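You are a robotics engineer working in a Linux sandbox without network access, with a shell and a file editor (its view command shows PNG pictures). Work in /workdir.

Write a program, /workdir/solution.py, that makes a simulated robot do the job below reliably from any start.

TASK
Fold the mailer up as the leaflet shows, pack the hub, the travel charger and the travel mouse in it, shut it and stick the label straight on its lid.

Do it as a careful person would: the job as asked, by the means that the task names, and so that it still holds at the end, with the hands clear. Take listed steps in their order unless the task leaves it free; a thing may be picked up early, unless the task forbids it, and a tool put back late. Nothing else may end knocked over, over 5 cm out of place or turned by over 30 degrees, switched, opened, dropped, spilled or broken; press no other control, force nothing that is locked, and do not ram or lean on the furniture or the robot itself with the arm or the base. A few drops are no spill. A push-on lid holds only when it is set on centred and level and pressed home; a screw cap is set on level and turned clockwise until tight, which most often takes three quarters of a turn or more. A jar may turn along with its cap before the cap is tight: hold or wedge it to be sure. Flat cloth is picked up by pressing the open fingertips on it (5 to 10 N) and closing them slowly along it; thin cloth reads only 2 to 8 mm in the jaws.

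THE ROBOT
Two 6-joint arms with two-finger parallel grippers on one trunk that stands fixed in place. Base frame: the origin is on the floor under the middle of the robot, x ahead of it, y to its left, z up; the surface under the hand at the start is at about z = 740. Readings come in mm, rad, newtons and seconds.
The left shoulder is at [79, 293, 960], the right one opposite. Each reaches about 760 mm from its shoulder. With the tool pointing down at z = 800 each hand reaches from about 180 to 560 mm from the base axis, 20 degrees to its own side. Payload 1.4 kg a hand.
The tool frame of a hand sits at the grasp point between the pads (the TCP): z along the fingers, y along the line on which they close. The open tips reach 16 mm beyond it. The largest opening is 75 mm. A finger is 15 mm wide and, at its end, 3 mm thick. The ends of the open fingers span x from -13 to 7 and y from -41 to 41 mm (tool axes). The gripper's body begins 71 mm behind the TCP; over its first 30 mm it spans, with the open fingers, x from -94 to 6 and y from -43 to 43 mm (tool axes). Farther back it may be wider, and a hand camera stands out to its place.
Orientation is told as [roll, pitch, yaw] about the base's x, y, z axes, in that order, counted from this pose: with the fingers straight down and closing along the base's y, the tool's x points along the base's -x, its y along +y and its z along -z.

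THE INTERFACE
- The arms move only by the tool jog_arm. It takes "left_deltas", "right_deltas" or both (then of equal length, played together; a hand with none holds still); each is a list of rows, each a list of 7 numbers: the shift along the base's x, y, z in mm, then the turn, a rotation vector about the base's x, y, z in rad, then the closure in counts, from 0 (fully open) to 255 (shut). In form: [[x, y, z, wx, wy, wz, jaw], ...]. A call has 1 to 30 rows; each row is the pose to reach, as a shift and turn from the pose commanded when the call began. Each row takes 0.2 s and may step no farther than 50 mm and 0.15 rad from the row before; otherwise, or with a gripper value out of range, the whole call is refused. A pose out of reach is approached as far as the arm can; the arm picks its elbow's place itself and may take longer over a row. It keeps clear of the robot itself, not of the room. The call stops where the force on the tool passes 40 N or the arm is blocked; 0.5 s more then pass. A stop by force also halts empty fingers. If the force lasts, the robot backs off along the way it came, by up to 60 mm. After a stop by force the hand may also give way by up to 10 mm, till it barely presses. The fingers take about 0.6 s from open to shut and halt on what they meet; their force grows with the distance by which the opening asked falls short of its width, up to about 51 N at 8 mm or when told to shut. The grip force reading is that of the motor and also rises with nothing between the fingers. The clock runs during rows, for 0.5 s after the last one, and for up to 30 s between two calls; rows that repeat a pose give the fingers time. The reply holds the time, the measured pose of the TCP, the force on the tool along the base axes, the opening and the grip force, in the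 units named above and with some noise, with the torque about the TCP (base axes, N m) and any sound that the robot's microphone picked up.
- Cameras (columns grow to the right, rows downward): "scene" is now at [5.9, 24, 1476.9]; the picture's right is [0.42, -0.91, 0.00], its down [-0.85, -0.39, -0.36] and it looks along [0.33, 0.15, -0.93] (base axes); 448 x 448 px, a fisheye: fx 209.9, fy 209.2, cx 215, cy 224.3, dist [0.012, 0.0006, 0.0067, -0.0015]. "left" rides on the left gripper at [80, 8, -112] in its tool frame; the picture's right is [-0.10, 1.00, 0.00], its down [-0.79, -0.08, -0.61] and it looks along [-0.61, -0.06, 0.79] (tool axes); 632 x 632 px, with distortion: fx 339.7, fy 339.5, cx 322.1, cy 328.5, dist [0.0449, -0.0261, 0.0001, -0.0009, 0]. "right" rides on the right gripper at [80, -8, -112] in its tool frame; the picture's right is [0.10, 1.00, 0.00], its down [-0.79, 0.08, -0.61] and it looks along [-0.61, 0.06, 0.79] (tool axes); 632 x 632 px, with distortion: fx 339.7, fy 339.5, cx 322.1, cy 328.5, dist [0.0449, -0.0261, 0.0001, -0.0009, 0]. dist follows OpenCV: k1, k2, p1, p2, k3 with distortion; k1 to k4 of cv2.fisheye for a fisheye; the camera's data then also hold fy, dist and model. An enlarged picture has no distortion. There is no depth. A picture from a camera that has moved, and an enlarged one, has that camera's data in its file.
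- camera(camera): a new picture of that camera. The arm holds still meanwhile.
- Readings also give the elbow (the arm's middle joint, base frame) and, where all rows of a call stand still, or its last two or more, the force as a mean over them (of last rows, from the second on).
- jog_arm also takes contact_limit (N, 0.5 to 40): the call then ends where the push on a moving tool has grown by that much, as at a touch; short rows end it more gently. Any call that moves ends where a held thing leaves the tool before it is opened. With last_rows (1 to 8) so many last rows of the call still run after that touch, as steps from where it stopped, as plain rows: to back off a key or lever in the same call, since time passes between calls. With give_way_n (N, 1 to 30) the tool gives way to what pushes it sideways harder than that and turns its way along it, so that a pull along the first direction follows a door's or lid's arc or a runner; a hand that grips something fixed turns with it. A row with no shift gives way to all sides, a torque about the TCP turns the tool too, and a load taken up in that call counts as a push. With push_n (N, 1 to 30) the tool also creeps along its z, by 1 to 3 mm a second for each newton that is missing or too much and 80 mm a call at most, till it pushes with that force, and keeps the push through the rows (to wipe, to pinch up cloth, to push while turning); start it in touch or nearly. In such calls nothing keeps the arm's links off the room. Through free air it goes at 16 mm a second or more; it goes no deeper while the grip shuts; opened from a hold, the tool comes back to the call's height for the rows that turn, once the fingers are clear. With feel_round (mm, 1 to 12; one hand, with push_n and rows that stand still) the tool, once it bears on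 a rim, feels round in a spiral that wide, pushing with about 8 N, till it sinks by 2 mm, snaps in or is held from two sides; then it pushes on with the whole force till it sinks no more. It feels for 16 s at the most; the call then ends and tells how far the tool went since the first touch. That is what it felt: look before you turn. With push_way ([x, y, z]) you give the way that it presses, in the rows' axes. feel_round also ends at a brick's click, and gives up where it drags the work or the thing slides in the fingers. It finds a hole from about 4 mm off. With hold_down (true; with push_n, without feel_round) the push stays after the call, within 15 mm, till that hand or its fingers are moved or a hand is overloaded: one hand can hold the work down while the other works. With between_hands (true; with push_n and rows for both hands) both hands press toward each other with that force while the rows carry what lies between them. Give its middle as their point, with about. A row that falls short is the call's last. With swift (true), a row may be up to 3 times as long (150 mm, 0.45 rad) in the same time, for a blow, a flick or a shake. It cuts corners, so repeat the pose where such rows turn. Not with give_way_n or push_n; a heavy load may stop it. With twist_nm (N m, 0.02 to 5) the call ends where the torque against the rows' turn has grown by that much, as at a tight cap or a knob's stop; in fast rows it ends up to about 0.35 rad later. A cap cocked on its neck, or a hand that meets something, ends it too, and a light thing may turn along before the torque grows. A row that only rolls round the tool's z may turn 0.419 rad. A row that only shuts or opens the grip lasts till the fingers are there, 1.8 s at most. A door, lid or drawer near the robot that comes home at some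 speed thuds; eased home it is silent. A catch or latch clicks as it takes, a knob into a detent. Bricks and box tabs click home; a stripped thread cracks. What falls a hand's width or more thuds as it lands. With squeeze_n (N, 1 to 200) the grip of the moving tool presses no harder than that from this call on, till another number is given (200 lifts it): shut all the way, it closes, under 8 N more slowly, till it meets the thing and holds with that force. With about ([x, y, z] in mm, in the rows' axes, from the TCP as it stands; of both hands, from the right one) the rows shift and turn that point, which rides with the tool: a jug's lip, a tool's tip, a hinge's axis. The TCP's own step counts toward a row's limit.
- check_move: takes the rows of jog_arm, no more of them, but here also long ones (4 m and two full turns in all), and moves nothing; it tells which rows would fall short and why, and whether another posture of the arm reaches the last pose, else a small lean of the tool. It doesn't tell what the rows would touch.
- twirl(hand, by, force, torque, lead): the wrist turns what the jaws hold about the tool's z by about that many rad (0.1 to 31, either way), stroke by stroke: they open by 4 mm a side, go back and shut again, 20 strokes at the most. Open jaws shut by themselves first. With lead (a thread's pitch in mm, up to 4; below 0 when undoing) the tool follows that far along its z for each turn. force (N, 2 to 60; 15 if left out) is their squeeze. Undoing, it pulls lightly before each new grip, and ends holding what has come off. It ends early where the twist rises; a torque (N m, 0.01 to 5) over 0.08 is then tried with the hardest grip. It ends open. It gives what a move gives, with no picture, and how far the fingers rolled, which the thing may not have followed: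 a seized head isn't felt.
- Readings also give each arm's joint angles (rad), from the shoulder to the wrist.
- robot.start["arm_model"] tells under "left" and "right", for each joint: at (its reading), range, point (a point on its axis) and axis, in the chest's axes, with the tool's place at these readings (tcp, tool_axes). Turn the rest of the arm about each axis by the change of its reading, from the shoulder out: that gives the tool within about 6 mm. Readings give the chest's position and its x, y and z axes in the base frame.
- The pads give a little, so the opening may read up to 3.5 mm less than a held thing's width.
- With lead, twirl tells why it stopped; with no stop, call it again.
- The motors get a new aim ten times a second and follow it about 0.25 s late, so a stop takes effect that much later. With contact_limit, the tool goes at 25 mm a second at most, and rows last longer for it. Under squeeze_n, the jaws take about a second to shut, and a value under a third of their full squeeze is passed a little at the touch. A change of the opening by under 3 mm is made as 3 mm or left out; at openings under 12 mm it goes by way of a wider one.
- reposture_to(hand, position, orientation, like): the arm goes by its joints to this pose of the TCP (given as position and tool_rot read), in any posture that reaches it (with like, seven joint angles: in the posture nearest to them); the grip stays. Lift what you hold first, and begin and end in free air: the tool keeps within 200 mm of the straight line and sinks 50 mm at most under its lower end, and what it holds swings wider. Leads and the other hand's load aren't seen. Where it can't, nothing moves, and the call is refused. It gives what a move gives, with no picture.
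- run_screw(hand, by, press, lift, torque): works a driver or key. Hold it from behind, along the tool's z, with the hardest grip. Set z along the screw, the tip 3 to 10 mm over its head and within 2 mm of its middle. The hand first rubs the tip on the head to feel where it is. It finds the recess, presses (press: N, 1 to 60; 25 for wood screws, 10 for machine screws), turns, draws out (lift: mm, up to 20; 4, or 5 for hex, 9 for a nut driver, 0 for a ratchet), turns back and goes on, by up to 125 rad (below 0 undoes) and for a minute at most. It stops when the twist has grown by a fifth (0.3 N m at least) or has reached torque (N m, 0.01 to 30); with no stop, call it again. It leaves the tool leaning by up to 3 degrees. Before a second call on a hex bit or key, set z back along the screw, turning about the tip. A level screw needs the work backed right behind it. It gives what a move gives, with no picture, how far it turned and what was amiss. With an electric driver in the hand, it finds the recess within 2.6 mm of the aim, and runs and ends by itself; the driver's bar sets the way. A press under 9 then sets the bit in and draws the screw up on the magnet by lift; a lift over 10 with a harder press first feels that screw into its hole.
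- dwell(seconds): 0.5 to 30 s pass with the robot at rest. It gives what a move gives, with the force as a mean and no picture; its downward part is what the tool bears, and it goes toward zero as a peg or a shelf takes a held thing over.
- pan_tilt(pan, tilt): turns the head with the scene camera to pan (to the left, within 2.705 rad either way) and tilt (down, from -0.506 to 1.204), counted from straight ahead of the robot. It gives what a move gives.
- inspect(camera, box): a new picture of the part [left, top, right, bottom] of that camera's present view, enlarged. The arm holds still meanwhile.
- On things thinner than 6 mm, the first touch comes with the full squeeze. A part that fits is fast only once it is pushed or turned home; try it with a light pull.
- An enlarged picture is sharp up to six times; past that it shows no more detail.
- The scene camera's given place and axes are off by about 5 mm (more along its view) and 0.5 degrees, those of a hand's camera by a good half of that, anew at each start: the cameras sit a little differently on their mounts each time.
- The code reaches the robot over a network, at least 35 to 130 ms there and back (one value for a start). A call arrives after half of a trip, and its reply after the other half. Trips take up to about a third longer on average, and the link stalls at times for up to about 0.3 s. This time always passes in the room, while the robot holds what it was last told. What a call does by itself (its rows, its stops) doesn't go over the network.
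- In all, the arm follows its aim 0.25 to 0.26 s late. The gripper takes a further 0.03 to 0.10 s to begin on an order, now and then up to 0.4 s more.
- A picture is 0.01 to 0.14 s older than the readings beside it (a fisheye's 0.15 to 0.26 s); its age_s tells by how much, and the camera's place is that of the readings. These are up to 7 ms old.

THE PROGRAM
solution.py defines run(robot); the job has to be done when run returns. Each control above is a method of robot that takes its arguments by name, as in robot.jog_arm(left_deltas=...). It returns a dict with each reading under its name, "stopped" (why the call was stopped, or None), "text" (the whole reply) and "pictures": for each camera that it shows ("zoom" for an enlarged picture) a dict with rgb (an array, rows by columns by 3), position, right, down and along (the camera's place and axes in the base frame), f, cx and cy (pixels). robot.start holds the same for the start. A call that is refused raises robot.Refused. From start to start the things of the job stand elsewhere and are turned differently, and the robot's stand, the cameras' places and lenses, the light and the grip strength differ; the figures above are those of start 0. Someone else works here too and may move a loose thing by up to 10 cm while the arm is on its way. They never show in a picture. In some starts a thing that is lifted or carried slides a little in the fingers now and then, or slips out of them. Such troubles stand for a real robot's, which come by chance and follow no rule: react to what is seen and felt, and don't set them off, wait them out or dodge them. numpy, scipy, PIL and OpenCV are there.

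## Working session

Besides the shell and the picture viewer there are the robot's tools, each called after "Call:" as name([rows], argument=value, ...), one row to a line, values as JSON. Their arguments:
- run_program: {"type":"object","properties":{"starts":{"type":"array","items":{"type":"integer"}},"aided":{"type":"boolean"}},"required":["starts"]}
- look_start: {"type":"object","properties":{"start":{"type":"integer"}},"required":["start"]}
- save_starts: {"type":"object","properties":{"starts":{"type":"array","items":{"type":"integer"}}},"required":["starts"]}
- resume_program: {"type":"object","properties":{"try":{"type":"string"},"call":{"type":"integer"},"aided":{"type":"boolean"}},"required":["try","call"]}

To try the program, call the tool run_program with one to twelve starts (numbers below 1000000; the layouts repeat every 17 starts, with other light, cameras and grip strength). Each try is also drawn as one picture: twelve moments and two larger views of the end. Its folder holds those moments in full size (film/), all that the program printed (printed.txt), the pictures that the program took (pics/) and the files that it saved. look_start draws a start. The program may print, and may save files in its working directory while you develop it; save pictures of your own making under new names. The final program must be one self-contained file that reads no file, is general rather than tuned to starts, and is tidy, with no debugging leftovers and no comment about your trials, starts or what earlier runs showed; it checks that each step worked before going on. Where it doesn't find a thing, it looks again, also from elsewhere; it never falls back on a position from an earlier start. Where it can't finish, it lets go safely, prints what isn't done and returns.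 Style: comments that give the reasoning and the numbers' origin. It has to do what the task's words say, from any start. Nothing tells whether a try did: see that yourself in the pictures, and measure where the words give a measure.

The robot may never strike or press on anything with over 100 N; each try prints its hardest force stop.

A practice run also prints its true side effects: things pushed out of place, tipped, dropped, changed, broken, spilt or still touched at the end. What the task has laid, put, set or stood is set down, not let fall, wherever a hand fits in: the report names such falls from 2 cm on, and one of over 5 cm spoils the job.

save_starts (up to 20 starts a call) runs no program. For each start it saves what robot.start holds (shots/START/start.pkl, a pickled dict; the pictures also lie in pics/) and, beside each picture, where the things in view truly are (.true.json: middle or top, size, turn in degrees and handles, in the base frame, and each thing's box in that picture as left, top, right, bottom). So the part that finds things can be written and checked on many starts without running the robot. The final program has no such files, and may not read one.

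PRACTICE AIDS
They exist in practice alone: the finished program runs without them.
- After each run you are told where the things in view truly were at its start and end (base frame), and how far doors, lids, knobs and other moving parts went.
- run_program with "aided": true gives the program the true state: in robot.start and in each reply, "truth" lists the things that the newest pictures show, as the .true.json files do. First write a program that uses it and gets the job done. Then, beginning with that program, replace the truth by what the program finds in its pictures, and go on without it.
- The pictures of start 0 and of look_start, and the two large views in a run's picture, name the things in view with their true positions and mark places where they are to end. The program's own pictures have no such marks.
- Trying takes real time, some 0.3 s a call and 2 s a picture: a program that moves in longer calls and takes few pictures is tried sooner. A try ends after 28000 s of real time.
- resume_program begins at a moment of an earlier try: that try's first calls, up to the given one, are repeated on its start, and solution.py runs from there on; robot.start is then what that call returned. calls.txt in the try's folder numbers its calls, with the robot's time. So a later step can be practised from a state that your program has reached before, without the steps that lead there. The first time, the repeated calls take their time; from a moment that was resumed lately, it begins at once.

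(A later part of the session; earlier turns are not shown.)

```bash
cd /workdir; cat src/e_move.py src/e_pack.py
```

```text
# ---------------------------------------------------------------- moving the mailer about

MIDDLE = np.array([[45.0, 0.0]])    # of the smallest circle round the flat blank
# Where a fingertip may press to drag the blank; the first 16 stay low when its back crease is bent.
DRAG_POINTS = np.array([(x, side * y) for x, y in [
    (30, 185), (-30, 185), (30, 130), (-30, 130), (-85, 122), (-85, 40), (0, 60), (85, 122), (180, 110), (245, 55),
    (170, 30)] for side in SIDES])
# What the mailer is dragged by: points, their height, the hands' twists off the line from their shoulders, and their
# least lean. On the shut box the hands are so near each other that they lean apart, or the wrists would meet.
Handle = namedtuple("Handle", "points top twists lean")
FLAT_BLANK = Handle(DRAG_POINTS, CARD, (30, 65), 0)
BENT_BLANK = Handle(DRAG_POINTS[:16], CARD, (30, 65), 0)
SHUT_BOX = Handle(np.array([(0, 80), (0, -80)]), LID_Z, (-35,), 15)
# Lines along a hand's edges, in its own frame: x from and to, y with shut fingers, z, and the share
# of the opening that adds to y. Fingers first, then their rail, the motors and the camera.
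HAND_POINTS = np.array([(x, side * y, z, side * share) for side in SIDES for x0, x1, y, z, share in [
    (-5, 6, 3, 0, 0.5), (-30, 6, 10, -26, 0.5), (-52, 6, 19, -47, 0.5), (-93, 6, 24, -66, 0.5),
    (-93, 6, 24, -82, 0.5), (-82, -3, 43, -82, 0), (-82, -3, 43, -102, 0), (-82, -3, 15, -102, 0),
    (-92, -14, 24, -135, 0), (-78, -10, 28, -168, 0), (-78, -10, 28, -200, 0), (-78, -10, 28, -235, 0),
    (72, 102, 20, -124, 0), (72, 102, 20, -154, 0)] for x in np.linspace(x0, x1, 2 + (x1 - x0) // 25)])
WALLS_SHAPE = np.array(rectangle(-65, 75, -223, 223), float)    # what the mailer covers with two walls up
BOX_SHAPE = np.array(rectangle(-60, 85, -140, 140), float)      # and with all four
USUAL_PLACE = np.array([355.0, -10.0, 0.0])     # of the mailer: both hands have the most play round it
OVERHANG = 18.0                     # of the floor at the table's edge, to tip the blank; it would fall at 110
NEAREST = 203.0                     # at about 197 the flat blank's front edge meets the robot's column
STATIONS = np.mgrid[325:426:10, -150:131:10, -25:11:5].reshape(3, -1).T.astype(float)    # what both can reach
# A place for a step, with its cost and the points through which the hands then pass.
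Choice = namedtuple("Choice", "cost place points")


def hand_points(tip, opening):
    return carry(tip, HAND_POINTS[:, :3] + opening * np.outer(HAND_POINTS[:, 3], [0, 1, 0]))


def off_plate(tcp, opening):
    """How far a hand keeps from the plate that carries the arms. The robot judges that by the pose it reads."""
    x, _, z = hand_points(tcp @ TIP, opening).T
    return np.max([x - 158, z - 855, 790 - z], 0).min()


def distances(taken):
    """For each cell of the map how far it is from the cells taken; negative within them."""
    outside, inside = (cv2.distanceTransform(np.uint8(part), cv2.DIST_L2, 5) for part in (taken == 0, taken > 0))
    return CELL * np.minimum(outside - inside, 500)


def hindrance(arm, target, opening, heights):
    """How many points of a hand would meet something at a pose; infinite if the arm can't take it."""
    joints, points = arm.posture(target), hand_points(target, opening)
    if joints is None or arm.leeway(joints) < 0.04 or off_plate(arm.chain(joints)[0], opening) < 12:
        return np.inf
    return np.sum(points[:, 2] - TABLE_Z < heights[cells(points)] - 1)


class Mover(Bench):
    """Moving the hands round the mailer, choosing places for it and dragging it there."""

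    def in_room(self, vectors):
        """Shifts or forces that are given along the mailer's axes, along the robot's."""
        return np.asarray(vectors, float) @ self.box[:3, :3].T

    def spot(self, place, axes, point=(0, 0, 0)):
        """The pose of a hand that has a point of its own at a place; place and axes in the mailer's frame."""
        return self.box @ pose(np.asarray(place, float) - axes @ point, axes)

    def lag(self, arm):
        """What a hand lacks to its aim, in the mailer's frame."""
        return (arm.aim - arm.tip)[:3, 3] @ self.box[:3, :3]

    def travel(self, targets):
        """Swing hands {arm: (pose, opening)} through the air to poses that are high over the table."""
        self.rise(*targets)
        postures = {arm: arm.posture(target) for arm, (target, _) in targets.items()}
        if any(joints is None for joints in postures.values()):
            raise Stuck("a place is out of reach")
        self.play({arm: arm.swing(joints, targets[arm][1]) for arm, joints in postures.items()})

    def stand_by(self, *arms):
        """Beside the mailer the hands hide little of it, and can turn any way."""
        self.travel({arm: (self.beside(arm), arm.opening) for arm in arms})

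    def beside(self, arm):
        return pose([max(self.place[0] - 45, 300), self.place[1] + arm.side * 210, TABLE_Z + 110],
                    mirrored(arm.side, 0, 25, 90))

    def hop(self, targets, height=70.0):
        """Bring hands {arm: (pose, opening)} to poses by way of a height over the table."""
        plans = {}
        for arm, (target, opening) in targets.items():
            ends = [pose([0, 0, max(0, TABLE_Z + height - end[2, 3])]) @ end for end in (arm.aim, target)]
            plans[arm] = arm.along([*ends, target], 180, opening=[arm.opening, opening, opening])
        self.play(plans)
        self.settle(*targets)

    def hold(self, arm, place, axes, force=22.0, height=70.0):
        """Pin the card to the table under the shut fingers, so that friction holds it against half that force."""
        target = self.spot([*place, CARD], axes)
        self.hop({arm: (pose(20 * UP) @ target, 0)}, height)
        self.move(arm, [target, target], 40, [(0, 0, 0), -force * UP])

    def unhold(self, *arms):
        self.play({arm: arm.along([arm.tip, pose(30 * UP) @ arm.tip], 80) for arm in arms})

    def withdraw(self):
        """Let go of whatever the hands touch, draw them out the way that their fingers point, and park them."""
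        for arm in self.arms.values():
            with suppress(Stuck):
                if arm.opening == 0 and arm.gap > 20:       # goods are set down first
                    self.move(arm, [pose((TABLE_Z + 4 - arm.tip[2, 3]) * UP) @ arm.tip], 25, contact_limit=8)
            with suppress(Stuck):
                self.move(arm, [arm.tip] * 3, opening=min(arm.gap + 14, FULL_OPENING), squeeze_n=200)
                self.move(arm, [arm.aim @ pose([0, 0, -50])])
        self.park(*self.arms.values())

    def insist(self, step, tries=4):
        """Do a step; where it goes wrong, let go, see how the mailer lies, and begin it again."""
        for _ in range(tries - 1):
            try:
                return step()
            except Stuck as trouble:
                print(f"Trying again, as {trouble}.")
                trace(self, "trouble", trouble, *self.arms.values())
            with suppress(Stuck):
                self.withdraw()
                if self.ground is not None:
                    self.locate()
        return step()

    def rehearse(self, step, place):
        """Go through step(job) in the mind, with the mailer at a place.

        Returns a cost for coming near a joint's limit or the robot's plate, the points that the
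        hands pass, and the moments {side: (joints, push, opening)} of the whole step."""
        twin, moves, moments = copy.copy(self), [], []
        twin.place, twin.arms = np.array(place), {side: copy.copy(arm) for side, arm in self.arms.items()}
        for arm in twin.arms.values():
            arm.give = 0.0              # that is kept for when the mailer lies a little off the place

        def play(plans, **_):
            for i in range(max(len(plan) for plan in plans.values())):
                for arm in (arm for arm in plans if i < len(plans[arm])):
                    moves.append((arm, *plans[arm][i]))
                    arm.joints, arm.push, arm.opening = plans[arm][i]
                    arm.goal = arm.joints
                moments.append({side: (arm.goal, arm.push, arm.opening) for side, arm in twin.arms.items()})
            return "heard: click, click"
        twin.play = play
        twin.settle = twin.rest = twin.survey = twin.expect = twin.sight = lambda *_: True
        twin.slip = lambda *_: None
        try:
            twin.stand_by(*twin.arms.values())
            del moves[:], moments[:-1]
            step(twin)
        except Stuck:
            return np.inf, None, None
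        leeway = min(arm.leeway(joints) for arm, joints, _, _ in moves)
        plate = min(off_plate(arm.asked(joints, push), opening) for arm, joints, push, opening in moves)
        points = np.concatenate([hand_points(arm.tip_at(joints), opening) for arm, joints, _, opening in moves])
        return 3000 * max(0, 0.05 - leeway) + 3 * max(0, 14 - plate) ** 2, points, moments

    def clashes(self, moments):
        """In how many of the moments the robot would hold one arm off the other. Only it knows that, so it is asked."""
        steps = [{arm: (pose([0, -4 * side, 0]) @ arm.asked(*moment[side][:2]), moment[side][2])    # 8 mm to spare
                  for side, arm in self.arms.items()} for moment in moments[::2]]
        close, count = [step for step in steps if apart(*(to for to, _ in step.values()))[0] < 260], 0
        for i in range(0, len(close), 20):
            rows = {arm.name + "_deltas": [arm.row(*step[arm]) for step in steps[:1] + close[i:i + 20]]
                    for arm in self.arms.values()}
            short = re.search(r"row ([\d, ]+)\(.*other arm", self.robot.check_move(**rows)["text"])
            count += 2 * len(short[1].split(",")) if short else 0
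        return count

    def station(self, step, shape, before, places=STATIONS):
        """Choose where the mailer, which covers a shape, is to lie for a step."""
        # Costs count as mm off the usual place. Having to move the mailer at all counts 50.
        cost = np.linalg.norm((places - USUAL_PLACE) * [1.5, 1, 3], axis=1)
        cost += 50 * np.any(places != before, 1)
        cost += 1e4 * (placed(places, PANELS["floor"][3])[..., 0].min(1) < self.edge - OVERHANG - 1)
        for first in places[np.argsort(cost)]:
            if (points := self.rehearse(step, first)[1]) is not None:
                break
        else:
            return Choice(np.inf, before, None)
        # The hands take the same room round the mailer wherever it lies. They are to keep 14 mm off other things.
        points = np.unique(6 * np.round(carry(invert(on_table(*first)), points) / 6), axis=0)
        points = np.r_[points, edge_points(shape, 25)[0]]
        for height in (LOW, TALL):
            room, low = distances(self.heights >= height), points[points[:, 2] < height]
            cost += [12 * max(0, 14 - room[cells(placed(place, low))].min()) for place in places]
        best, guess = Choice(np.inf, before, None), np.zeros(len(places))
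        for _ in range(200):
            i = np.argmin(cost + guess)
            if cost[i] + guess[i] >= best.cost:
                break
            lack, points, moments = self.rehearse(step, places[i])
            if cost[i] + lack < best.cost and (count := self.clashes(moments)):
                lack += 100 + 15 * count
            best = min(best, Choice(cost[i] + lack, places[i], points), key=lambda choice: choice.cost)
            # Places near a poor one are likely to be poor too.
            guess = np.maximum(guess, min(lack, 200) * np.exp(-np.sum(((places - places[i]) / [15, 25, 8]) ** 2, 1)))
            guess[i] = np.inf
        return best

    def expect(self, worked, trouble):
        if not worked:
            raise Stuck(trouble)

    def route(self, start, goal):
        """Places, one drag apart, by which the flat blank gets to a goal without touching what has to stay."""
        room, turned = distances(self.heights), shift(start, goal)[2]
        rim = edge_points(OUTLINE, 40)[0][:, :2] - MIDDLE
        ends = placed([start, goal], MIDDLE)[:, 0]
        # A way leads by one stop, and the blank turns before it, at it or after it.
        stops = grid(np.arange(self.edge + 130, 500, 20), np.arange(-200, 201, 20), 0).reshape(-1, 3)[:, :2]
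        ways = [np.c_[[ends[0], stop, stop, ends[1]], start[2] + turned * np.array([0, *shares, 1])]
                for stop in [ends[1], *stops] for shares in ((1, 1), (0.5, 0.5), (0, 0), (0, 1), (0.25, 0.75))]

        def cost(way):
            gaps = room[cells(placed(np.linspace(way[:-1], way[1:], 10), rim))].min(-1)
            lengths = np.linalg.norm(np.diff(way, axis=0) * [1, 1, 3], axis=1)
            return lengths @ (1 + np.mean(np.maximum(0, 25 - gaps) ** 2, 0) / 40) + 30 * np.count_nonzero(lengths > 1)
        way, places = min(ways, key=cost), []
        for a, b in zip(way, way[1:]):
            count = int(np.ceil(max(abs(b - a) / [200, 200, 40]) - 0.02))
            places += [np.r_[placed(a + (b - a) * (i + 1) / count, -MIDDLE)[0], a[2] + (b - a)[2] * (i + 1) / count]
                       for i in range(count)]
        return places

    def meets_body(self, arm, way):
        """Whether the robot would hold an arm off its body on a way, or past its end, where a lagging hand is sent."""
        joints, rows, onward = arm.posture(way[0]), [], unit((way[-1] - way[0])[:3, 3])
        for target in way + [pose(far * onward) @ way[-1] for far in (8, 16)]:
            joints = arm.solve(target, joints)[0]
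            rows.append(arm.row(arm.asked(joints, -8 * UP), 0))
        return "robot's body" in self.robot.check_move(**{arm.name + "_deltas": rows})["text"]

    def drag_way(self, arm, tracks, handle, other):
        """The poses of a hand along the track farthest out on its side that it can follow, clear of the other's way."""
        heights, tight = self.heights_but(), []
        for track in sorted(tracks, key=lambda track: -min(arm.side * track[:, 1])):
            out = track - arm.points[0, :2]
            # Beyond 400 mm from its shoulder a hand has to lean outward; nearer, that would fold the arm up.
            leans = np.interp(np.linalg.norm(out, axis=1), [380, 620], [handle.lean, 45])
            for twist in handle.twists if track[:, 0].min() > self.edge + 12 else ():
                # Leant fingers stand on a corner, 6 mm from their middle.
                way = [pose([*point, TABLE_Z + handle.top + 6 * sin(lean)],
                            hand(bearing(out[3]) - arm.side * twist, lean, bearing(out[3])))
                       for point, lean in zip(track, leans)]
                tried = [way[0], way[3], way[5], pose(100 * UP) @ way[0], pose(30 * UP) @ way[5]]
                if (all(cdist(hand_points(a, 0), hand_points(b, 0)).min() > 35 for a, b in zip(way, other))
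                        and not any(hindrance(arm, at, 0, heights) for at in tried)):
                    if not self.meets_body(arm, way):
                        return way
                    trace(self, "note", "tight", arm.name, track[0], track[5], twist)
                    tight.append(way)
        self.expect(tight, "the mailer is out of reach")
        return tight[0]

    def drag(self, goal, handle):
        """Drag the mailer to a place under two fingertips, which press on two of the handle's points."""
        tracks = placed(np.linspace(self.place, self.place + shift(self.place, goal), 6), handle.points)
        # A fingertip creeps over the card by 2 mm and a sixth of its way, so it starts that much behind.
        tracks += (tracks - tracks.mean(0)) * (0.17 + 2 / (np.linalg.norm(tracks[5] - tracks[0], axis=1)[:, None] + 1))
        ways, way = {}, []
        for arm in self.arms.values():
            ways[arm] = way = self.drag_way(arm, tracks.swapaxes(0, 1), handle, way)
        self.travel({arm: (pose(100 * UP) @ way[0], 0) for arm, way in ways.items()})
        self.hop({arm: (pose(25 * UP) @ way[0], 0) for arm, way in ways.items()})
        self.play({arm: arm.along(way[:1] * 2, 50, [(0, 0, 0), -8 * UP]) for arm, way in ways.items()})
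        # The push is right only at the height where the card stopped the finger.
        slips = {arm: arm.tip[:3, 3] - way[0][:3, 3] for arm, way in ways.items()}
        ways = {arm: pose(slips[arm] * UP) @ way for arm, way in ways.items()}
        # The table's friction takes 3 N; what the soft arms still lag is then made up.
        pulls = {arm: 3 * unit(np.diff(way, axis=0)[:, :3, 3]) - 8 * UP for arm, way in ways.items()}
        with suppress(Stuck):           # a drag that ends early is seen by the caller's look
            self.play({arm: arm.along(way[1:], 80, pulls[arm]) for arm, way in ways.items()})
            for _ in range(4):
                lags = {arm: (way[-1][:3, 3] + slips[arm] - arm.tip[:3, 3]) * [1, 1, 0] for arm, way in ways.items()}
                if max(map(np.linalg.norm, lags.values())) < 2 or "out of reach" in self.play(
                        {arm: arm.along([pose(lag) @ arm.aim], 40, arm.push) for arm, lag in lags.items()}):
                    break
        self.unhold(*ways)
        self.place = np.array(goal, float)
        self.park(*ways)

    def slide(self, goal, near_enough):
        """Bring the blank to a place, looking after each drag where it has got to."""
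        places = self.route(self.place, goal)
        for _ in range(len(places) + 6):
            if len(places) <= 1 and np.all(abs(shift(self.place, goal)) < near_enough):
                return
            self.drag(places.pop(0) if places else goal, BENT_BLANK if self.folds else FLAT_BLANK)
            if self.locate() > 40:
                places = self.route(self.place, goal)
            trace(self, "dragged", self.place, goal)
        raise Stuck("the blank doesn't slide to its place")


# ---------------------------------------------------------------- the goods

# For each thing: the hand that packs it, that hand's lean along it and roll about it, its heading in the
# box, and the places where it passes the rim, lands and is pushed to. Lean and roll keep the hand off the
# upright lid. The tuck flap needs 8 mm inside the front wall, and there are only 12 behind hub and charger
# and 15 behind the mouse; so these are pushed up against the back wall, with a few mm to spare for errors.
Berth = namedtuple("Berth", "side lean roll heading entry landing place")
BERTHS = {
    "hub": Berth(LEFT, 22, 18, -90, (12, -26), (32, -42), (33, -42)),
    "travel charger": Berth(RIGHT, 24, 0, 0, (-14, -40), (-26, -43), (-6, -43)),
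    "travel mouse": Berth(LEFT, 32, 0, 0, (0, 42), (0, 46), (10, 46))}
LANDING_ERRORS = np.array([(0, 0, 0), (-8, 0, 6), (-8, 0, -6), (8, 0, 0)])     # of a thing that is put aside
GRIP_HEIGHT = 3.0                   # of the fingers' lowest corner over what a thing lies on


def grasp(name, place, lean, skew=0.0, roll=0.0):
    """The pose of a hand that holds a thing across its width, leant along it and rolled about it."""
    height = GRIP_HEIGHT + 6 * sin(lean) + (LOOKS[name][1] + 16) / 2 * abs(sin(roll))
    return on_table(*place) @ pose([0, 0, height], about(UP, skew) @ about([1, 0, 0], roll) @ hand(0, lean))


def above(target):
    """From here the hand's camera sees a thing between the open fingers."""
    return pose(25 * UP) @ target @ pose([0, 0, -45])


class Packer(Mover):
    """Taking the goods up and setting them down."""

    def choose_grasp(self, name, place, packing):
        """(cost, arm, the thing's place with the heading that the hand takes, lean, skew, roll)."""
        heights, best = self.heights_but(name), (np.inf,)
        if packing:
            ways = [(0, BERTHS[name].side, BERTHS[name].lean, 0, 0)]
        else:
            # Far things can only be taken askew or rolled; they then turn as the jaws shut.
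            skews = (0, 20, -20, 35, -35) if name == "hub" else (0, 15, -15)
            rolls = (0,) if name == "travel mouse" else (0, 10, -10)        # a raised finger slips off its dome
            ways = sorted((abs(lean - 20) / 5 + abs(skew) / 2 + abs(roll) + 60 * (side != BERTHS[name].side),
                           side, lean, skew, roll)
                          for side in SIDES for lean in (0, 20, 40) for skew in skews for roll in rolls)
        for cost, side, *way in ways:
            for flip in (0, 180) if cost < best[0] else ():
                arm, turned = self.arms[side], place + [0, 0, flip]
                target = grasp(name, turned, *way)
                total = cost + 25 * (hindrance(arm, target, LOOKS[name][1] + 4, heights)
                                     + hindrance(arm, above(target), FULL_OPENING, heights))
                if total < best[0]:
                    best = (total, arm, turned, *way)
        return best

    def sight(self, arm, name):
        """Look at a thing with the hand's camera and correct its place. Returns False if it has been moved away."""
        picture, place = self.look_from(arm), self.things[name]
        ground = table_colour(picture, footprint(name, place, 22 + LOOKS[name][2] * 0.8))
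        spots = place[:2] + np.mgrid[-24:25:4, -24:25:4].reshape(2, -1).T
        score, found = find_thing(picture, ground, LOOKS[name], spots, HAND_LENIENCE)
        trace(self, "sight", picture, name, score, None if found is None else found - place)
        if score < LIKELY or np.linalg.norm(found[:2] - place[:2]) > 22:
            return False
        # A small difference may come from the slanted view, so the head's view still counts for a third. A large
        # one is the error of an arm at full stretch, which its own camera shares, so that is followed.
        off = np.r_[found[:2] - place[:2], wrap(found[2] - place[2], 180)]
        self.things[name] = place + off - np.clip(0.35 * off, -2, 2)
        return True

    def holds(self, arm, name):
        return -8 < arm.gap - LOOKS[name][1] < 8

    def pick(self, name, packing):
        """Take a thing up. Returns the hand and its lean, or None if that didn't work."""
        cost, *choice = self.choose_grasp(name, self.things[name], packing)
        self.expect(cost < np.inf, f"the {name} is out of reach")
        arm, place, lean, skew, roll = choice
        view = above(grasp(name, place, lean, skew, roll))
        joints = arm.posture(view)
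        self.rise(arm)
        self.play({arm: arm.swing(arm.solve(pose(35 * UP) @ view, joints)[0], FULL_OPENING)})
        plan = arm.swing(joints)
        self.play({arm: plan + plan[-1:] * 2})
        self.settle(arm)
        if not self.sight(arm, name):
            return None
        place = np.r_[self.things[name][:2], place[2] + wrap(self.things[name][2] - place[2], 180)]
        target, opening = grasp(name, place, lean, skew, roll), min(FULL_OPENING, LOOKS[name][1] + 18 + abs(skew) / 2)
        # Of the 9 mm that each finger has to spare, 4 are given up to keep off a near neighbour.
        room = distances(self.heights_but(name))[cells(carry(target, np.outer(SIDES, [0, opening / 2, 0])))].clip(4, 16)
        target = target @ pose([0, (room[0] - room[1]) / 3, 0])
        self.move(arm, [pose(30 * UP) @ target], 70, opening=opening)
        if self.lower(arm, target):
            self.move(arm, [target] * 6, opening=0, squeeze_n=25)
            trace(self, "gripped", arm)
            if self.holds(arm, name):
                self.move(arm, [pose(12 * UP) @ target, pose(25 * UP) @ target @ pose([0, 0, -25])], 70)
            if self.holds(arm, name):
                return arm, lean
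        self.release(arm, opening, pose(35 * UP) @ target, above(target))
        return None

    def lower(self, arm, target):
        """Go down the last bit to a pose. Returns False where the thing, slid in the fingers, lands early."""
        for height in (7, 0):
            self.move(arm, [pose(height * UP) @ target], 40)
            if arm.tip[2, 3] - arm.aim[2, 3] > 6:
                self.move(arm, [arm.tip], 40)
                return False
        return True

    def release(self, arm, opening, *away):
        self.move(arm, [arm.aim] * 3, opening=min(opening, FULL_OPENING), squeeze_n=200)
        self.move(arm, away, 100)

    def set_aside(self, name, needed):
        """Put a thing down outside the cells needed, turned so that it can be taken for packing."""
        for _ in range(4):
            place = self.things[name]
            if not np.any(needed & patch(footprint(name, place))) and self.choose_grasp(name, place, True)[0] < 30:
                return
            held = self.pick(name, False)
            if held:
                arm, lean = held
                self.things[name] = self.free_spot(name, arm, lean, needed)
                target = grasp(name, self.things[name], lean)
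                self.bring(arm, target)
                self.move(arm, [pose(14 * UP) @ target], 70)
                self.lower(arm, target)
                self.release(arm, LOOKS[name][1] + 16, pose(30 * UP) @ target)
            self.seek(name)
            if held and np.linalg.norm(self.things[name][:2] - target[:2, 3]) < 15 and arm.side == BERTHS[name].side:
                return

    def bring(self, arm, target):
        """Carry a thing to above a pose, no higher than what stands on the way asks for."""
        low = [arm.tip_at(step[0])[:3, 3] for step in arm.swing(arm.posture(pose(45 * UP) @ target))]
        height = max(45, 5 + cv2.dilate(self.heights, disc(50))[cells(low[2:-2] or low)].max())
        self.rise(arm, height=height + GRIP_HEIGHT)
        self.play({arm: arm.swing(arm.solve(pose(height * UP) @ target, arm.posture(pose(45 * UP) @ target))[0])})

    def free_spot(self, name, arm, lean, needed):
        packer, heights = self.arms[BERTHS[name].side], self.heights_but(name)
        spots = self.spots[0][::5]
        out = spots - packer.points[0, :2]
        places = np.concatenate([np.c_[spots, bearing(out.T) + turned] for turned in (0, 40, -40)])
        corners = placed(places, edge_points(footprint(name, (0, 0, 0)), 20)[0])
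        room = np.min([distances(needed)[cells(corners)] - 12, distances(heights)[cells(corners)] - 30,
                       corners[..., 0] - self.edge - 25], axis=(0, 2))
        cost = np.linalg.norm(places[:, :2] - self.things[name][:2], axis=1) + 20 * np.maximum(0, -room)
        reach = np.linalg.norm(places[:, :2] - arm.points[0, :2], axis=1)
        for place in places[np.argsort(cost + 1000 * (reach > 530))]:
            target = grasp(name, place, lean)
            if all(self.choose_grasp(name, place + off, True)[0] == 0 for off in LANDING_ERRORS) and not any(
                    hindrance(arm, at, FULL_OPENING, heights) for at in (target, pose(45 * UP) @ target)):
                return place
        raise Stuck(f"there is no room to put the {name} aside")

    def filled(self):
        """The area of what isn't card in the box, as far as the head sees over the front wall."""
        self.park(*self.arms.values())
        self.survey("lid")
        points = carry(self.box, grid(np.arange(-34, 51, 2), np.arange(-88, 89, 2), 19)).reshape(-1, 3)
        picture = self.look(points)
        return 4 * np.sum(picture.sample(brownness(picture, self.ground), points) <= 0)

    def pack(self, name):
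        """Bring a thing in over the side wall and set it on the tray's floor; if it gets lost, find it again."""
        berth, arm, before = BERTHS[name], self.arms[BERTHS[name].side], self.filled()

        def at(x, y, z):
            tilted = pose([x, y, CARD + z + LOOKS[name][1] / 2 * sin(berth.roll)],
                          about(UP, berth.heading) @ about([1, 0, 0], berth.roll))
            return self.box @ tilted @ invert(on_table(0, 0, 0)) @ grasp(name, (0, 0, 0), berth.lean)
        for _ in range(5):
            self.set_aside(name, patch(placed(self.place, rectangle(-110, 110, -170, 170))))
            if self.pick(name, True):
                self.bring(arm, at(0, arm.side * 230, -CARD))
                self.survey("lid")
                over, entry, home = at(-20, berth.entry[1], 70), at(*berth.entry, 62), at(*berth.place, 0)
                self.move(arm, [at(0, arm.side * 200, 70), at(-20, arm.side * 150, 70), over, entry], 120)
                self.settle(arm)
                trace(self, "over", arm)
                if self.holds(arm, name):
                    self.move(arm, [at(*berth.entry, 40), at(*berth.landing, 26), at(*berth.landing, 14)], 40)
                    self.lower(arm, blend(at(*berth.landing, 0), home, 0.5))
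                    self.move(arm, [pose((arm.aim - home)[:3, 3] * UP) @ home], 30)
                    trace(self, "down", arm)
                    self.release(arm, arm.gap + 9, at(*berth.place, 26), entry, pose(20 * UP) @ over)
                self.stand_by(arm)
            # The least that shows of a thing is the charger's 2000 square mm.
            if self.filled() > before + 900:
                del self.things[name]
                return
            self.seek(name)
        raise Stuck(f"the {name} doesn't get into the box")
```

```bash
cd /workdir; cat src/g_shut.py src/i_job.py; sleep 100; cat dev/o1.txt
```

```text
# ---------------------------------------------------------------- the lid

TUCK_REST = 64.0                    # the tuck flap is left this springy: pressing on the front wall, it holds the lid
PRESSING = mirrored(LEFT, 70, 35, 105)      # axes of the left hand when it presses on the shut lid


def on_lid(panel, point, lid=0.0, fold=0.0):
    """Where a point of the lid, or of a flap folded on it, is when the tray stands."""
    return folded(panel, point, {panel: fold, "back": 90, "lid": lid})


def square_to(tilt, force):
    """A force on the outer face of a panel that leans forward from upright by a tilt."""
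    return -force * np.array([cos(tilt), 0, sin(tilt)])


class Shutter(Folder):
    """Steps 6 and 7 of the leaflet."""

    def crease_tuck(self, arm):
        """Turn the tuck flap forward in the jaws. The wrist gives only 82 degrees, so the lid is tilted back too."""
        side, lid = arm.side, self.folds.get("lid", 6) - 2

        def grip(tilt, lid, short=0.0):
            return self.spot(on_lid("tuck", [243 + short, side * 58, CARD / 2], lid, tilt - lid),
                             about([0, 1, 0], -tilt) @ mirrored(side, 90, 14, 90))
        self.move(arm, [grip(lid, lid, 55), grip(lid, lid)], 170, opening=60)
        self.move(arm, [grip(lid, lid)] * 4, 80, opening=[30, 0, 0, 0])
        trace(self, "gripped", arm)
        self.expect(self.has_card(arm), "the tuck flap isn't in the jaws")
        self.move(arm, [grip(*angles) for angles in [(30, 0), (55, -8), (72, -20), (82, -35)]], 130)
        self.rest(5)
        trace(self, "tuck", arm)
        self.move(arm, [grip(66, -18), *[grip(60, -5)] * 3, grip(60, -5, 45)], 170, opening=[0, 0, 30, 30, 30])
        self.folds = {**self.folds, "tuck": TUCK_REST, "lid": -8}
        trace(self, "free")

    def fold_wing(self, arm):
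        """Turn a wing in the jaws, which spares the limp lid any push; then bend it far over with the outer finger."""
        side, lid = arm.side, self.folds.get("lid", 6) - 2

        def grip(angle, reach=26.0, opening=0.0, short=0.0):
            # The lid gives way backward by a degree for each 14 that the wing turns.
            turned, tilt = -10 if opening else 90 - angle, lid - angle / 14
            return self.spot(on_lid(("wing", side), [178, side * (WING_Y + reach), CARD / 2], tilt, angle),
                             about([0, 1, 0], -tilt) @ mirrored(side, turned, 49, turned),
                             (0, side * opening / 2, short))
        if self.folds.get(("wing", side), 0) < 35:
            self.move(arm, [grip(0, short=60), grip(0)], 170, opening=60)
            self.settle(arm)
            self.move(arm, [grip(0)] * 4, 80, opening=[30, 0, 0, 0])
            trace(self, "gripped", arm)
            self.expect(self.has_card(arm), "the wing isn't in the jaws")
            self.move(arm, [grip(angle) for angle in (25, 50, 75, 100)], 170)
            self.folds = {**self.folds, ("wing", side): 55}
            # The finger gets clear of the wing first; else it sticks where it gripped, with too short a lever.
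            self.move(arm, [grip(85, 26, 26), grip(50, 30, 26)], 70, opening=26)
        else:
            self.move(arm, [grip(50, 37, 26, 60)], 170, opening=26)
        angles = np.array([50, 75, 100, 115, 130, 148])
        pushes = np.c_[-cos(angles), -side * sin(angles), 0 * angles] * np.c_[np.interp(angles, [50, 100], [0, 2.8])]
        self.move(arm, [grip(angle, 37, 26) for angle in angles], 60, self.in_room(pushes), 26)
        self.rest(8)
        trace(self, "wing", arm)
        self.move(arm, [grip(110, 37, 26), grip(70, 37, 26), grip(70, 37, 26, 45)], 150)
        self.folds = {**self.folds, ("wing", side): 85}
        trace(self, "free")

    def fold_flaps(self, goal):
        """Fold what isn't yet bent far enough: a wing under 85 degrees would come down on the side wall's rim."""
        for side in SIDES * 2:
            arm, holder = self.arms[side], self.arms[-side]
            wing, tuck = self.folds.get(("wing", side), 0) < 85, side == RIGHT and self.folds.get("tuck", 0) < 35
            if wing or tuck:
                self.grip_front(holder, goal)
                if wing:
                    self.fold_wing(arm)
                if tuck:
                    self.crease_tuck(arm)
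                self.let_go(arm, 30, (0, side * 35, 5))
                self.let_go(holder)
                self.survey("lid", "tuck", ("wing", side))

    def tuck_in(self):
        """Lower the lid with one finger on it and one on the tuck flap, while the other hand backs the box."""
        arm, backer = self.arms[RIGHT], self.arms[LEFT]
        axes, behind, ajar = hand(90, 16, 90), mirrored(LEFT, 0, 58, 98), self.folds["lid"] - 2
        way_in = [((85, 190, 90), behind), ((85, 20, 35), behind), ((66, -5, 25), behind)]

        def astride(lid, tuck, above=0.0):
            # With the tips 31 mm down each side of the square corner, the jaws are open by 43.
            return on_lid("tuck", [254.5, 0, 0], lid, tuck) + above * UP, max(lid - 40, 3) + above / 3, 43

        def lower(*angles):
            # The flap takes 1 N for each 9 degrees past its rest. A free lid holds the hand back by 3 mm at most.
            pushes = [square_to(lid + tuck, (tuck - TUCK_REST) / 9) + square_to(lid, 1.8) for lid, tuck in angles]
            self.lead(arm, FORWARD, axes, [astride(*pair) for pair in angles], 60, pushes)
            trace(self, "led", arm, backer)
            return self.lag(arm) @ FORWARD < 9
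        self.stroke(backer, way_in, 170)
        steps = [((-20, -140, 220), 12, 43), astride(ajar, TUCK_REST, 28), astride(ajar, TUCK_REST, 12)]
        self.lead(arm, FORWARD, axes, steps, 170)
        self.settle(arm, backer)
        trace(self, "above")
        # By 48 degrees the wings have passed the rims.
        passed = lower((ajar + 3, 80), *((lid, 88) for lid in (5, 20, 35) if lid > ajar + 8), (48, 92))
        if passed:
            self.move(backer, [backer.aim], push=self.in_room(2.5 * FORWARD))
            # The flap's edge passes inside the front wall only while the flap is bent beyond 104 degrees.
            lower((54, 102), (57, 113), (63, 113), (72, 108))
            # The hand rolls about its front fingertip, so that the other one presses the lid home.
            for x, z, lean, back, down in [(-54, 64, 20, 1.5, 6), (-60, 64, 8, 0, 7), (-64, 63, -5, 0, 12)]:
                self.lead(arm, FORWARD, axes, [((x, 0, z), lean, 43)], 50, (back, 0, -down))
                trace(self, "rolled", arm, backer)
            self.rest(9)
            trace(self, "home", *self.arms.values())
            self.folds = {**self.folds, "tuck": 90, "lid": 90}
        else:
            steps = [astride(25, 85), astride(ajar + 10, TUCK_REST, 12), astride(ajar + 5, TUCK_REST, 28)]
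            self.lead(arm, FORWARD, axes, steps, 100)
            self.folds = {**self.folds, ("wing", LEFT): 80, ("wing", RIGHT): 80}
        self.move(backer, [backer.tip, *(self.spot(*step) for step in way_in[1::-1])], 150)
        self.unhold(arm)
        self.let_go(arm, 43)
        self.stand_by(backer)
        trace(self, "free")
        self.expect(passed, "a wing catches on a side wall")

    def dab(self, x, y, force, height):
        """Press once on a point of the lid, coming down from a height over it."""
        steps = [((x, y, LID_Z + z), PRESSING) for z in (height, 0, 0, height)]
        self.stroke(self.arms[LEFT], steps, 100, np.outer([0, 0, -force, 0], UP))

    def shut(self, goal):
        if self.folds["lid"] < 45:
            self.fold_flaps(goal)
        if self.folds["lid"] < 75:
            self.tuck_in()
        else:                           # the flap is in but has stuck on its way; it slips on when pressed in turns
            self.stand_by(self.arms[LEFT])
            for y in (45, -45, 0) * 2:
                self.dab(-42, y, 10, 30)
            self.let_go(self.arms[LEFT], 0, (0, 50, 30))
            self.folds = {**self.folds, "lid": 90}
        self.survey()
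        # From the head a half open lid has the same outline as a shut one, so a hand looks from the side.
        arm = self.arms[LEFT]
        self.park(self.arms[RIGHT])
        self.travel({arm: (self.spot((0, 200, 130), mirrored(LEFT, 90, 25, 90)), FULL_OPENING)})
        picture, brown = self.view_box(arm)
        self.folds = fit_mailer(picture, brown, self.place, self.folds, ["lid"])[1]
        trace(self, "shut", picture, self.folds["lid"])
        self.expect(self.folds["lid"] > 86, "the lid doesn't stay shut")

    def view_box(self, arm):
        """A picture from a hand that has come to rest, and where it shows card."""
        self.rest()
        picture = self.look_from(arm)
        return picture, brownness(picture, table_colour(picture, placed(self.place, rectangle(-90, 90, -200, 150))))
# ---------------------------------------------------------------- the job

# Where the mailer lies for each part of the work.
Stations = namedtuple("Stations", "opening walls first_side second_side rest")


class Job(Labeller):
    """The steps in their order."""

    def __init__(self, robot):
        super().__init__(robot)
        self.stations = None
        self.prise_side = None          # the hand that opens the blank
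        self.wall_side = None           # the hand that raises the front and back walls
        self.first = None               # the side wall that is folded first

    def look_round(self):
        self.gauge()
        trace(self, "gauged")
        self.measure_edge()
        self.chart()

    def plan(self):
        """Choose a place for each step, and the hands that work in it. Returns the points that the hands pass."""
        # Each step is planned with the grip by which the mailer is then taken to the next one's place.
        def walls(side, first):
            return lambda job: (job.raise_walls(side), job.grip_back(job.arms[-first], job.place))

        def first_side(first):
            return lambda job: (job.first_side(first, job.place), job.grip_front(job.arms[first], job.place))

        def second_side(job):
            job.second_side(-self.first, job.place)
            job.grip_front(job.arms[RIGHT], job.place)

        def lid(job):
            job.fold_flaps(job.place)
            job.tuck_in()
        brink = np.array([(max(self.edge + FLOOR_X - OVERHANG, NEAREST), y, 0) for y in range(-150, 131, 10)])
        ways = {side: self.station(lambda job: job.prise(side), OUTLINE, self.place, brink) for side in (RIGHT, LEFT)}
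        # Under the plate, each mm more of lever that a hand can get counts much.
        self.prise_side = min(ways, key=lambda side: ways[side].cost - 40 * self.lever(self.arms[-side])[0])
        choices = [ways[self.prise_side]]
        ways = {(side, first): self.station(walls(side, first), OUTLINE, choices[0].place)
                for side in SIDES for first in SIDES}
        sides = {first: min((RIGHT, LEFT), key=lambda side: ways[side, first].cost) for first in SIDES}
        then = {first: self.station(first_side(first), WALLS_SHAPE, ways[sides[first], first].place) for first in SIDES}
        self.first = min(SIDES, key=lambda first: ways[sides[first], first].cost + then[first].cost)
        self.wall_side = sides[self.first]
        choices += [ways[self.wall_side, self.first], then[self.first]]
        for step in (second_side, lid):
            choices.append(self.station(step, BOX_SHAPE, choices[-1].place))
        trace(self, "note", self.wall_side, self.first, *((np.round(c.cost), c.place) for c in choices))
        self.expect(all(choice.cost < np.inf for choice in choices), "there is no room to fold the mailer")
        self.stations = Stations(*(choice.place for choice in choices))
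        return np.vstack([choice.points for choice in choices])

    def make_room(self):
        """Put aside the goods that lie where the hands or the mailer will pass."""
        points, needed = self.plan(), np.zeros_like(patch(OUTLINE))
        needed[cells(points[points[:, 2] < TABLE_Z + GOODS_HEIGHT + 15])] = 1
        flat = [self.place, *self.route(self.place, self.stations.opening), self.stations.walls]
        for way, shape in ((flat, OUTLINE), (self.stations[1:], WALLS_SHAPE)):
            for start, goal in zip(way, way[1:]):
                for place in np.linspace(start, start + shift(start, goal), 8):
                    needed |= patch(placed(place, shape))
        for name in GOODS[::-1]:
            self.set_aside(name, cv2.dilate(needed, disc(16)))
        self.park(*self.arms.values())
        self.find_blank()

    def open_blank(self):
        """Give the back crease a first bend, so that pressing on one half of the blank lifts the other."""
        self.slide(self.stations.opening, [6, 12, 3])
        self.prise(self.prise_side)
        self.park(*self.arms.values())
        self.locate()

    def stand_walls(self):
        if "front" not in self.folds:
            self.slide(self.stations.walls, [8, 10, 3])
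        self.raise_walls(self.wall_side)

    def bring_to_rest(self):
        """Move the tray to where it is packed and shut, while it is still light."""
        if np.any(abs(shift(self.place, self.stations.rest)) > [12, 20, 5]):
            self.grip_front(self.arms[RIGHT], self.stations.rest)
            self.let_go(self.arms[RIGHT])

    def steps(self):
        return [
            ("finding the things", self.look_round),
            ("making room", self.make_room),
            ("opening the blank", self.open_blank),
            ("the front and back walls", self.stand_walls),
            ("the first side wall", lambda: self.first_side(self.first, self.stations.first_side)),
            ("the second side wall", lambda: self.second_side(-self.first, self.stations.second_side)),
            ("moving the tray", self.bring_to_rest),
            *((f"packing the {name}", lambda name=name: self.pack(name)) for name in GOODS),
            ("the lid's flaps", lambda: self.fold_flaps(self.stations.rest)),
            ("shutting the lid", lambda: self.shut(self.stations.rest)),
            ("the label", self.stick_label)]


def run(robot):
    job = Job(robot)
    steps = job.steps()
    for done, (_, step) in enumerate(steps):
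        try:
            job.insist(step)
        except (Stuck, robot.Refused) as trouble:
            with suppress(Stuck, robot.Refused):
                job.withdraw()
            print(f"Stopped, as {trouble}. Not done: {', '.join(name for name, _ in steps[done:])}.")
            return
    print("The mailer is folded, packed, shut and labelled.")
119 0   -1 -1 (234,[232.5 -10 0 ]) (50,[355 -10 0]) (11,[355 -10 0]) (0,[355 -10 0]) (0,[355 -10 0]) 11s
103 1   1 -1 (148,[289.5 -10 0 ]) (84,[375 -10 5]) (34,[375 -10 5]) (34,[375 -10 5]) (34,[375 -10 5]) 102s
104 2   -1 -1 (235,[231.5 -10 0 ]) (50,[355 -10 0]) (0,[355 -10 0]) (65,[355 -10 -5]) (80,[355 -10 10]) 29s
105 3   -1 1 (211,[247.5 -10 0 ]) (50,[355 -10 0]) (84,[365 0 -5]) (100,[355 30 10]) (50,[355 -10 0]) 88s
106 4   1 -1 (147,[290.5 -10 0 ]) (77,[355 0 -5]) (202,[385 120 0]) (50,[355 -10 0]) (0,[355 -10 0]) 83s
107 5   -1 -1 (238,[229.5 -10 0 ]) (159,[345 30 5]) (207,[365 120 0]) (50,[355 -10 0]) (0,[355 -10 0]) 37s
```

```bash
cd /workdir; cat dev/harness.py dev/aid.py dev/oracle.py dev/ed.py dev/logs.sh; ls ck | wc -l; df -h . | tail -1
```

```text
"""dev only: loads src/*.py, adds checkpoints + logging"""
import glob,os,pickle,time,sys
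for f in sorted(glob.glob('/workdir/src/*.py')): exec(compile(open(f).read(),f,'exec'))
np.set_printoptions(precision=1,suppress=True,linewidth=200)
SH={'front wall':'F','back wall':'B','lid':'lid','tuck flap':'tuck','left front ear':'LFe','right front ear':'RFe','left back ear':'LBe','right back ear':'RBe','left outer wall':'Lo','left wall top':'Lt','left inner wall':'Li','right outer wall':'Ro','right wall top':'Rt','right inner wall':'Ri','left lid wing':'Lw','right lid wing':'Rw'}
def log(*a):
    with open('log.txt','a') as f: print(*a,file=f)
class Counted:
    def __init__(s,r,n): s._r=r;s.n=n;s.Refused=r.Refused;s.start=r.start;s.truth=r.start.get('truth');s.t=r.start.get('t');s.calls=[]
    def __getattr__(s,k):
        def f(**kw):
            r=getattr(s._r,k)(**kw);s.n+=1;s.truth=r.get('truth',s.truth);s.t=r.get('t',s.t)
            for l in r['text'].split('\n'):
                if k=='check_move': continue
                if 'of reach' in l or 'so far' not in l and ('sound' in l or 'heard' in l or 'stop' in l or 'short' in l): log('   #',s.n,l)
            return r
        return f
def truth(job):
    o=[]
    for t in job.robot.truth or []:
        n=t['name']
        if n=='mailer': o.insert(0,'box %d,%d,%d'%tuple(t['centre'])+f" h{wrap(t['yaw']+90):.0f}"+(f" TILT {t['tilt']}" if t['tilt'] else ''))
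        elif 'now' in t and n[7:] in SH and abs(t['now'])>.9: o.append(f"{SH[n[7:]]}={t['now']:.0f}")
    if not any(x.startswith('B=') for x in o):
        for t in job.robot.truth or []:
            if t['name'].endswith('back ear') and job.place is not None:
                a=np.array(t['axis'])*(1 if 'left' in t['name'] else -1)@job.box[:3,:3];o.append(f'B~{np.degrees(np.arctan2(a[2],a[0])):.0f}');break
    if not any(x.startswith('F=') for x in o):
        for t in job.robot.truth or []:
            if t['name'].endswith('front ear') and job.place is not None:
                a=np.array(t['axis'])*(1 if 'left' in t['name'] else -1)@job.box[:3,:3];o.append(f'F~{np.degrees(np.arctan2(-a[2],a[0])):.0f}');break
    return ' '.join(o[:1]+sorted(o[1:]))
def state(job,tag,*arms):
    o=f'[{job.robot.n}] {tag}: '+truth(job)
    for a in arms:
        B=invert(job.box)
        o+=f' | {a.name[0]} off {(B@a.tip)[:3,3]-(B@a.aim)[:3,3]} F {a.force.round().astype(int)} g{a.gap}'
    log(o)
def snap(job,tag,w=230,c=(20,0,20),hands=()):
    p=job.look(carry(job.box,np.array(c)+[[0,w,0],[0,-w,0]]));keep(job,p,tag);tr=list(job.robot.truth or [])
    for s in hands:
        keep(job,job.look_from(job.arms[s]),tag+'_'+job.arms[s].name[0]);tr+=[t for t in job.robot.truth or [] if t['name'] not in [x['name'] for x in tr]]
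    job.robot.truth=tr
    state(job,tag);return p
def keep(job,p,tag):
    os.makedirs('snaps',exist_ok=True);n=f'snaps/{job.robot.n:04d}_{tag}'
    cv2.imwrite(n+'.png',p.rgb[...,::-1])
    pickle.dump(dict(data={k:v for k,v in p.data.items() if k!='rgb'},frame=p.frame,truth=job.robot.truth,place=job.place,folds=dict(getattr(job,'folds',{})),arms={s:dict(joints=a.joints,slack=a.slack,errors=a.errors,gap=a.gap,goal=a.goal) for s,a in job.arms.items()}),open(n+'.pkl','wb'))
def ck(job,tag):
    job.rest();r=job.robot;job.robot=None
    os.makedirs('/workdir/ck',exist_ok=True)
    key='%s_%s_%s'%(job.reply['t'],job.reply['left_position'],job.reply['right_position'])
    pickle.dump((job,r.n),open(f'/workdir/ck/{os.path.basename(os.getcwd())}_{r.n}_t{job.reply["t"]}.pkl','wb'));job.robot=r
    log('CHECKPOINT',tag,os.path.basename(os.getcwd()),r.n)
JOB=[]
def begin(robot,cls):
    r=begin_(robot,cls);JOB[:]=[r[0]];return r
def begin_(robot,cls):
    if robot.start.get('t',1)==0: return cls(Counted(robot,0)),True
    st=os.path.basename(os.getcwd()).split('_')[1]
    c=sorted(glob.glob(f'/workdir/ck/*_{st}_*.pkl'),key=lambda f:(abs(float(f.split('_t')[-1][:-4])-robot.start['t']),-os.path.getmtime(f)))
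    job,n=pickle.load(open(c[0],'rb'));job.__class__=cls;job.robot=Counted(robot,n);log('RESUMED',c[0],robot.start['t']);job.note(robot.start)
    for a in job.arms.values(): a.give=.35;a.low[2]=STRETCHED
    if type(getattr(job,'stations',None)) is tuple: job.stations=Stations(*job.stations)
    return job,False

def tipzoom(job,a,tag,pt=(0,0,0),w=50):
    p=Picture(job.robot.start['pictures'][a.name]) if a.name in job.robot.start.get('pictures',{}) else Picture(pickle.load(open('/workdir/shots/0/start.pkl','rb'))['pictures'][a.name])
    u,v=p.pixels(pt,a.camera_seat())
    keep(job,Picture(job.robot.inspect(camera=a.name,box=[int(u-w),int(v-w),int(u+w),int(v+w)])['pictures']['zoom'],a.tip@a.camera_seat()),tag)

def ang(job,name):
    for t in job.robot.truth or []:
        if t['name']=='mailer '+name: return t['now']
    return float('nan')
def tplace(job):
    for t in job.robot.truth or []:
        if t['name']=='mailer': return np.array([*t['centre'][:2],wrap(t['yaw']+90)])+getattr(job,'off',np.array([4,-5.4,-.4]))

def safe(f):
    def run(robot):
        try: f(robot)
        except Exception as e:
            import traceback
            log('EXC',repr(e),[(os.path.basename(x.filename)[:3],x.lineno) for x in traceback.extract_tb(e.__traceback__)][1:])
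            if JOB: snap(JOB[0],'exc',hands=SIDES);state(JOB[0],'exc',*JOB[0].arms.values());log([(invert(JOB[0].box)@a.tip)[:3,3] for a in JOB[0].arms.values()])
    return run

def zoomat(job,a,tag,pt,w=50):
    """zoom of a hand camera at a point of the mailer's frame"""
    p=Picture(pickle.load(open('/workdir/shots/1/start.pkl','rb'))['pictures'][a.name],a.tip@a.camera_seat())
    u,v=np.clip(p.pixels(carry(job.box,pt)),w,632-w)
    keep(job,Picture(job.robot.inspect(camera=a.name,box=[int(u-w),int(v-w),int(u+w),int(v+w)])['pictures']['zoom'],p.frame),tag)
def fine(job,side='left'):
    a=[ang(job,side+n) for n in(' outer wall',' wall top',' inner wall')];c=np.cumsum(a)
    log('   fine',a,'tab y %.1f z %.1f'%(FLOOR_Y+[57,7,58]@cos(c),1.4+[57,7,58]@sin(c)))
def thing(job,name):
    for t in job.robot.truth or []:
        if t['name']==name: return np.array([*t['centre'][:2],t['yaw']])+getattr(job,'off',np.array([4,-5.4,-.4]))
def tlog(job,*names):
    log('   ',*[f"{t['name']} {t['centre']} yaw {t['yaw']} tilt {t['tilt']} z{t['foot_top_z']};" for t in job.robot.truth or [] if t['name'] in names])

SNAP=set();TRIES=[2]
def fmt(a):
    if isinstance(a,(float,np.floating)): return f'{a:.2f}'
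    if isinstance(a,(tuple,list)): return '('+','.join(map(fmt,a))+')'
    return str(a)
def pn(n): return n if isinstance(n,str) else ('L' if n[1]>0 else 'R')+n[0]
def mine(job,t):
    """a true place in the program's frame"""
    M=getattr(job,'M',np.eye(4));p=carry(M,t['centre'])
    return np.r_[p[:2],t['yaw']+bearing(M[:3,0])+(t['name']!='hub')*90]
def align(job):
    m=[t for t in job.robot.truth or [] if t['name']=='mailer']
    if m: job.M=job.box@invert(on_table(*m[0]['centre'][:2],m[0]['yaw']+90))
def err(job,name,place):
    for t in job.robot.truth or []:
        if t['name']==name and place is not None:
            e=place-mine(job,t);e[2]=wrap(e[2],180);return f'err{e}'
    return 'err?'
def trace(job,tag,*args):
    if "play" in job.__dict__: return
    arms=[a for a in args if isinstance(a,Arm)];pics=[a for a in args if isinstance(a,Picture)];rest=[a for a in args if not isinstance(a,(Arm,Picture))]
    for p in pics: keep(job,p,tag.replace(' ','_'))
    n=job.robot.n
    if tag=='gauged': return align(job)
    if tag=='seek': return log(f'[{n}] seek',args[0],fmt(args[1]),err(job,args[0],args[1][1]))
    if tag=='sight': return log(f'[{n}] sight',*map(fmt,rest),err(job,rest[0],None if rest[2] is None else job.things[rest[0]]+rest[2]))
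    if tag=='survey': return log(f'[{n}] survey',job.place,err(job,'mailer',job.place),fmt(rest[1]),*[f'{pn(k)}:{job.folds[k]:.0f}' for k in rest[0]],'|',truth(job))
    if tag in('label','slip'):
        T={t['name']:t for t in job.robot.truth or []};e=''
        if 'label' in T and 'mailer' in T: m,l=T['mailer'],T['label'];e=f"true {about(UP,-m['yaw']-90)@(np.array(l['centre'])-m['centre'])} {wrap(l['yaw']-m['yaw'])}"
        return log(f'[{n}] label',*map(fmt,rest),e)
    if tag in('lag','dragged','note'): return log(f'[{n}]',tag,*map(fmt,rest))
    if tag in SNAP or tag=='trouble' or '*' in SNAP:
        tr=[]
        for nm,p in [('',job.look(carry(job.box,np.array([20,0,20])+[[0,260,0],[0,-260,0]])))]:
            keep(job,p,tag.replace(' ','_'));tr=list(job.robot.truth or [])
        for a in arms:
            keep(job,job.look_from(a),tag.replace(' ','_')+'_'+a.name[0]);tr+=[t for t in job.robot.truth or [] if t['name'] not in [x['name'] for x in tr]]
        job.robot.truth=tr
    state(job,' '.join([tag]+list(map(fmt,rest))),*arms)
def go(robot,upto=99,snap=(),cls=None):
    SNAP.clear();SNAP.update(snap)
    j,fresh=begin(robot,cls or Job)
    for i,(n,f) in enumerate(j.steps()):
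        if getattr(j,'stage',0)<=i<=upto:
            log(f'--- {i} {n} [{j.robot.n}] t={j.robot.t}');(j.insist(f,TRIES[0]) if i>0 else f());j.stage=i+1;ck(j,n)
    return j
from harness import *
import harness
import sys;sys.path.insert(0,'/workdir/dev')
from harness import *
import harness
harness.trace=lambda *a:None
def load(s,run='090',k=2):
    f=sorted(glob.glob(f'/workdir/ck/{run}_start{s}_*'),key=lambda f:float(f.split('_t')[-1][:-4]));f=f[min(k,len(f)-1)];j=pickle.load(open(f,'rb'))[0];j.__class__=Job;[(setattr(a,'give',.35),a.low.__setitem__(2,STRETCHED)) for a in j.arms.values()];return j
def margins(me,j,step,place,shifts=(0,8,16,24,32)):
    c,p,m=j.rehearse(step,place)
    if m is None: return 'noreach'
    S=[{s:(j.arms[s].asked(*mo[s][:2]),mo[s][2]) for s in SIDES} for mo in m]
    idx=[i for i,st in enumerate(S) if apart(st[1][0],st[-1][0])[0]<260];res={}
    for sh in shifts[::-1]:
        bad=[]
        for k in range(0,len(idx),25):
            ii=[0]+idx[k:k+25]
            rows={a.name+'_deltas':[a.row(pose([0,-s*sh/2*(n>0),0])@S[i][s][0],S[i][s][1]) for n,i in enumerate(ii)] for s,a in me.arms.items()}
            t=me.robot.check_move(**rows)['text']
            for x in re.findall(r"row ([\d, ]+)\(.*other arm",t): bad+=[ii[int(r)-1] for r in x.split(',')]
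        idx=sorted(set(bad)-{0})
        for i in idx: res[i]=sh
    o=[];last=None
    for i in sorted(res):
        if last is not None and i-last<=2: o[-1].append((res[i],i))
        else: o.append([(res[i],i)])
        last=i
    return f'c{c:.0f} n{len(m)} '+' '.join(f'{g[0][1]}-{g[-1][1]}:{min(g)[0]}@{min(g)[1]}' for g in o)
def sub(p,a,b,n=1):
    p='/workdir/src/'+p+'.py' if '/' not in p else p
    s=open(p).read();assert a in s,(p,a);open(p,'w').write(s.replace(a,b) if n==0 else s.replace(a,b,n))
def redef(p,name,new):
    """replace a whole def (method or function)"""
    import re
    p='/workdir/src/'+p+'.py';s=open(p).read();m=re.search(r'^( *)def '+name+r'\(.*\n(?:(?:\1 +.*)?\n)*',s,re.M);assert m,name
    body=m[0].rstrip('\n');open(p,'w').write(s[:m.start()]+new.strip('\n')+(m[0][len(body):] if new.strip() else '')+s[m.end():])
#!/bin/bash
# logs.sh RUN [grep pattern]
cd /workdir; for r in $(ls -dv runs/$1*); do echo "== $r"; cat $r/log.txt | grep -v CHECKPOINT | grep -E "${2:-.}" | if [ -n "$Q" ]; then sed -E 's/ ([LR][FB]e|[LR][iot])=[-0-9]+//g'; else cat; fi | tr -s ' ' | cut -c1-${W:-230} | tail -${T:-1000}; done; date
891
/dev/vda        252G  5.5G   76G   7% /
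```

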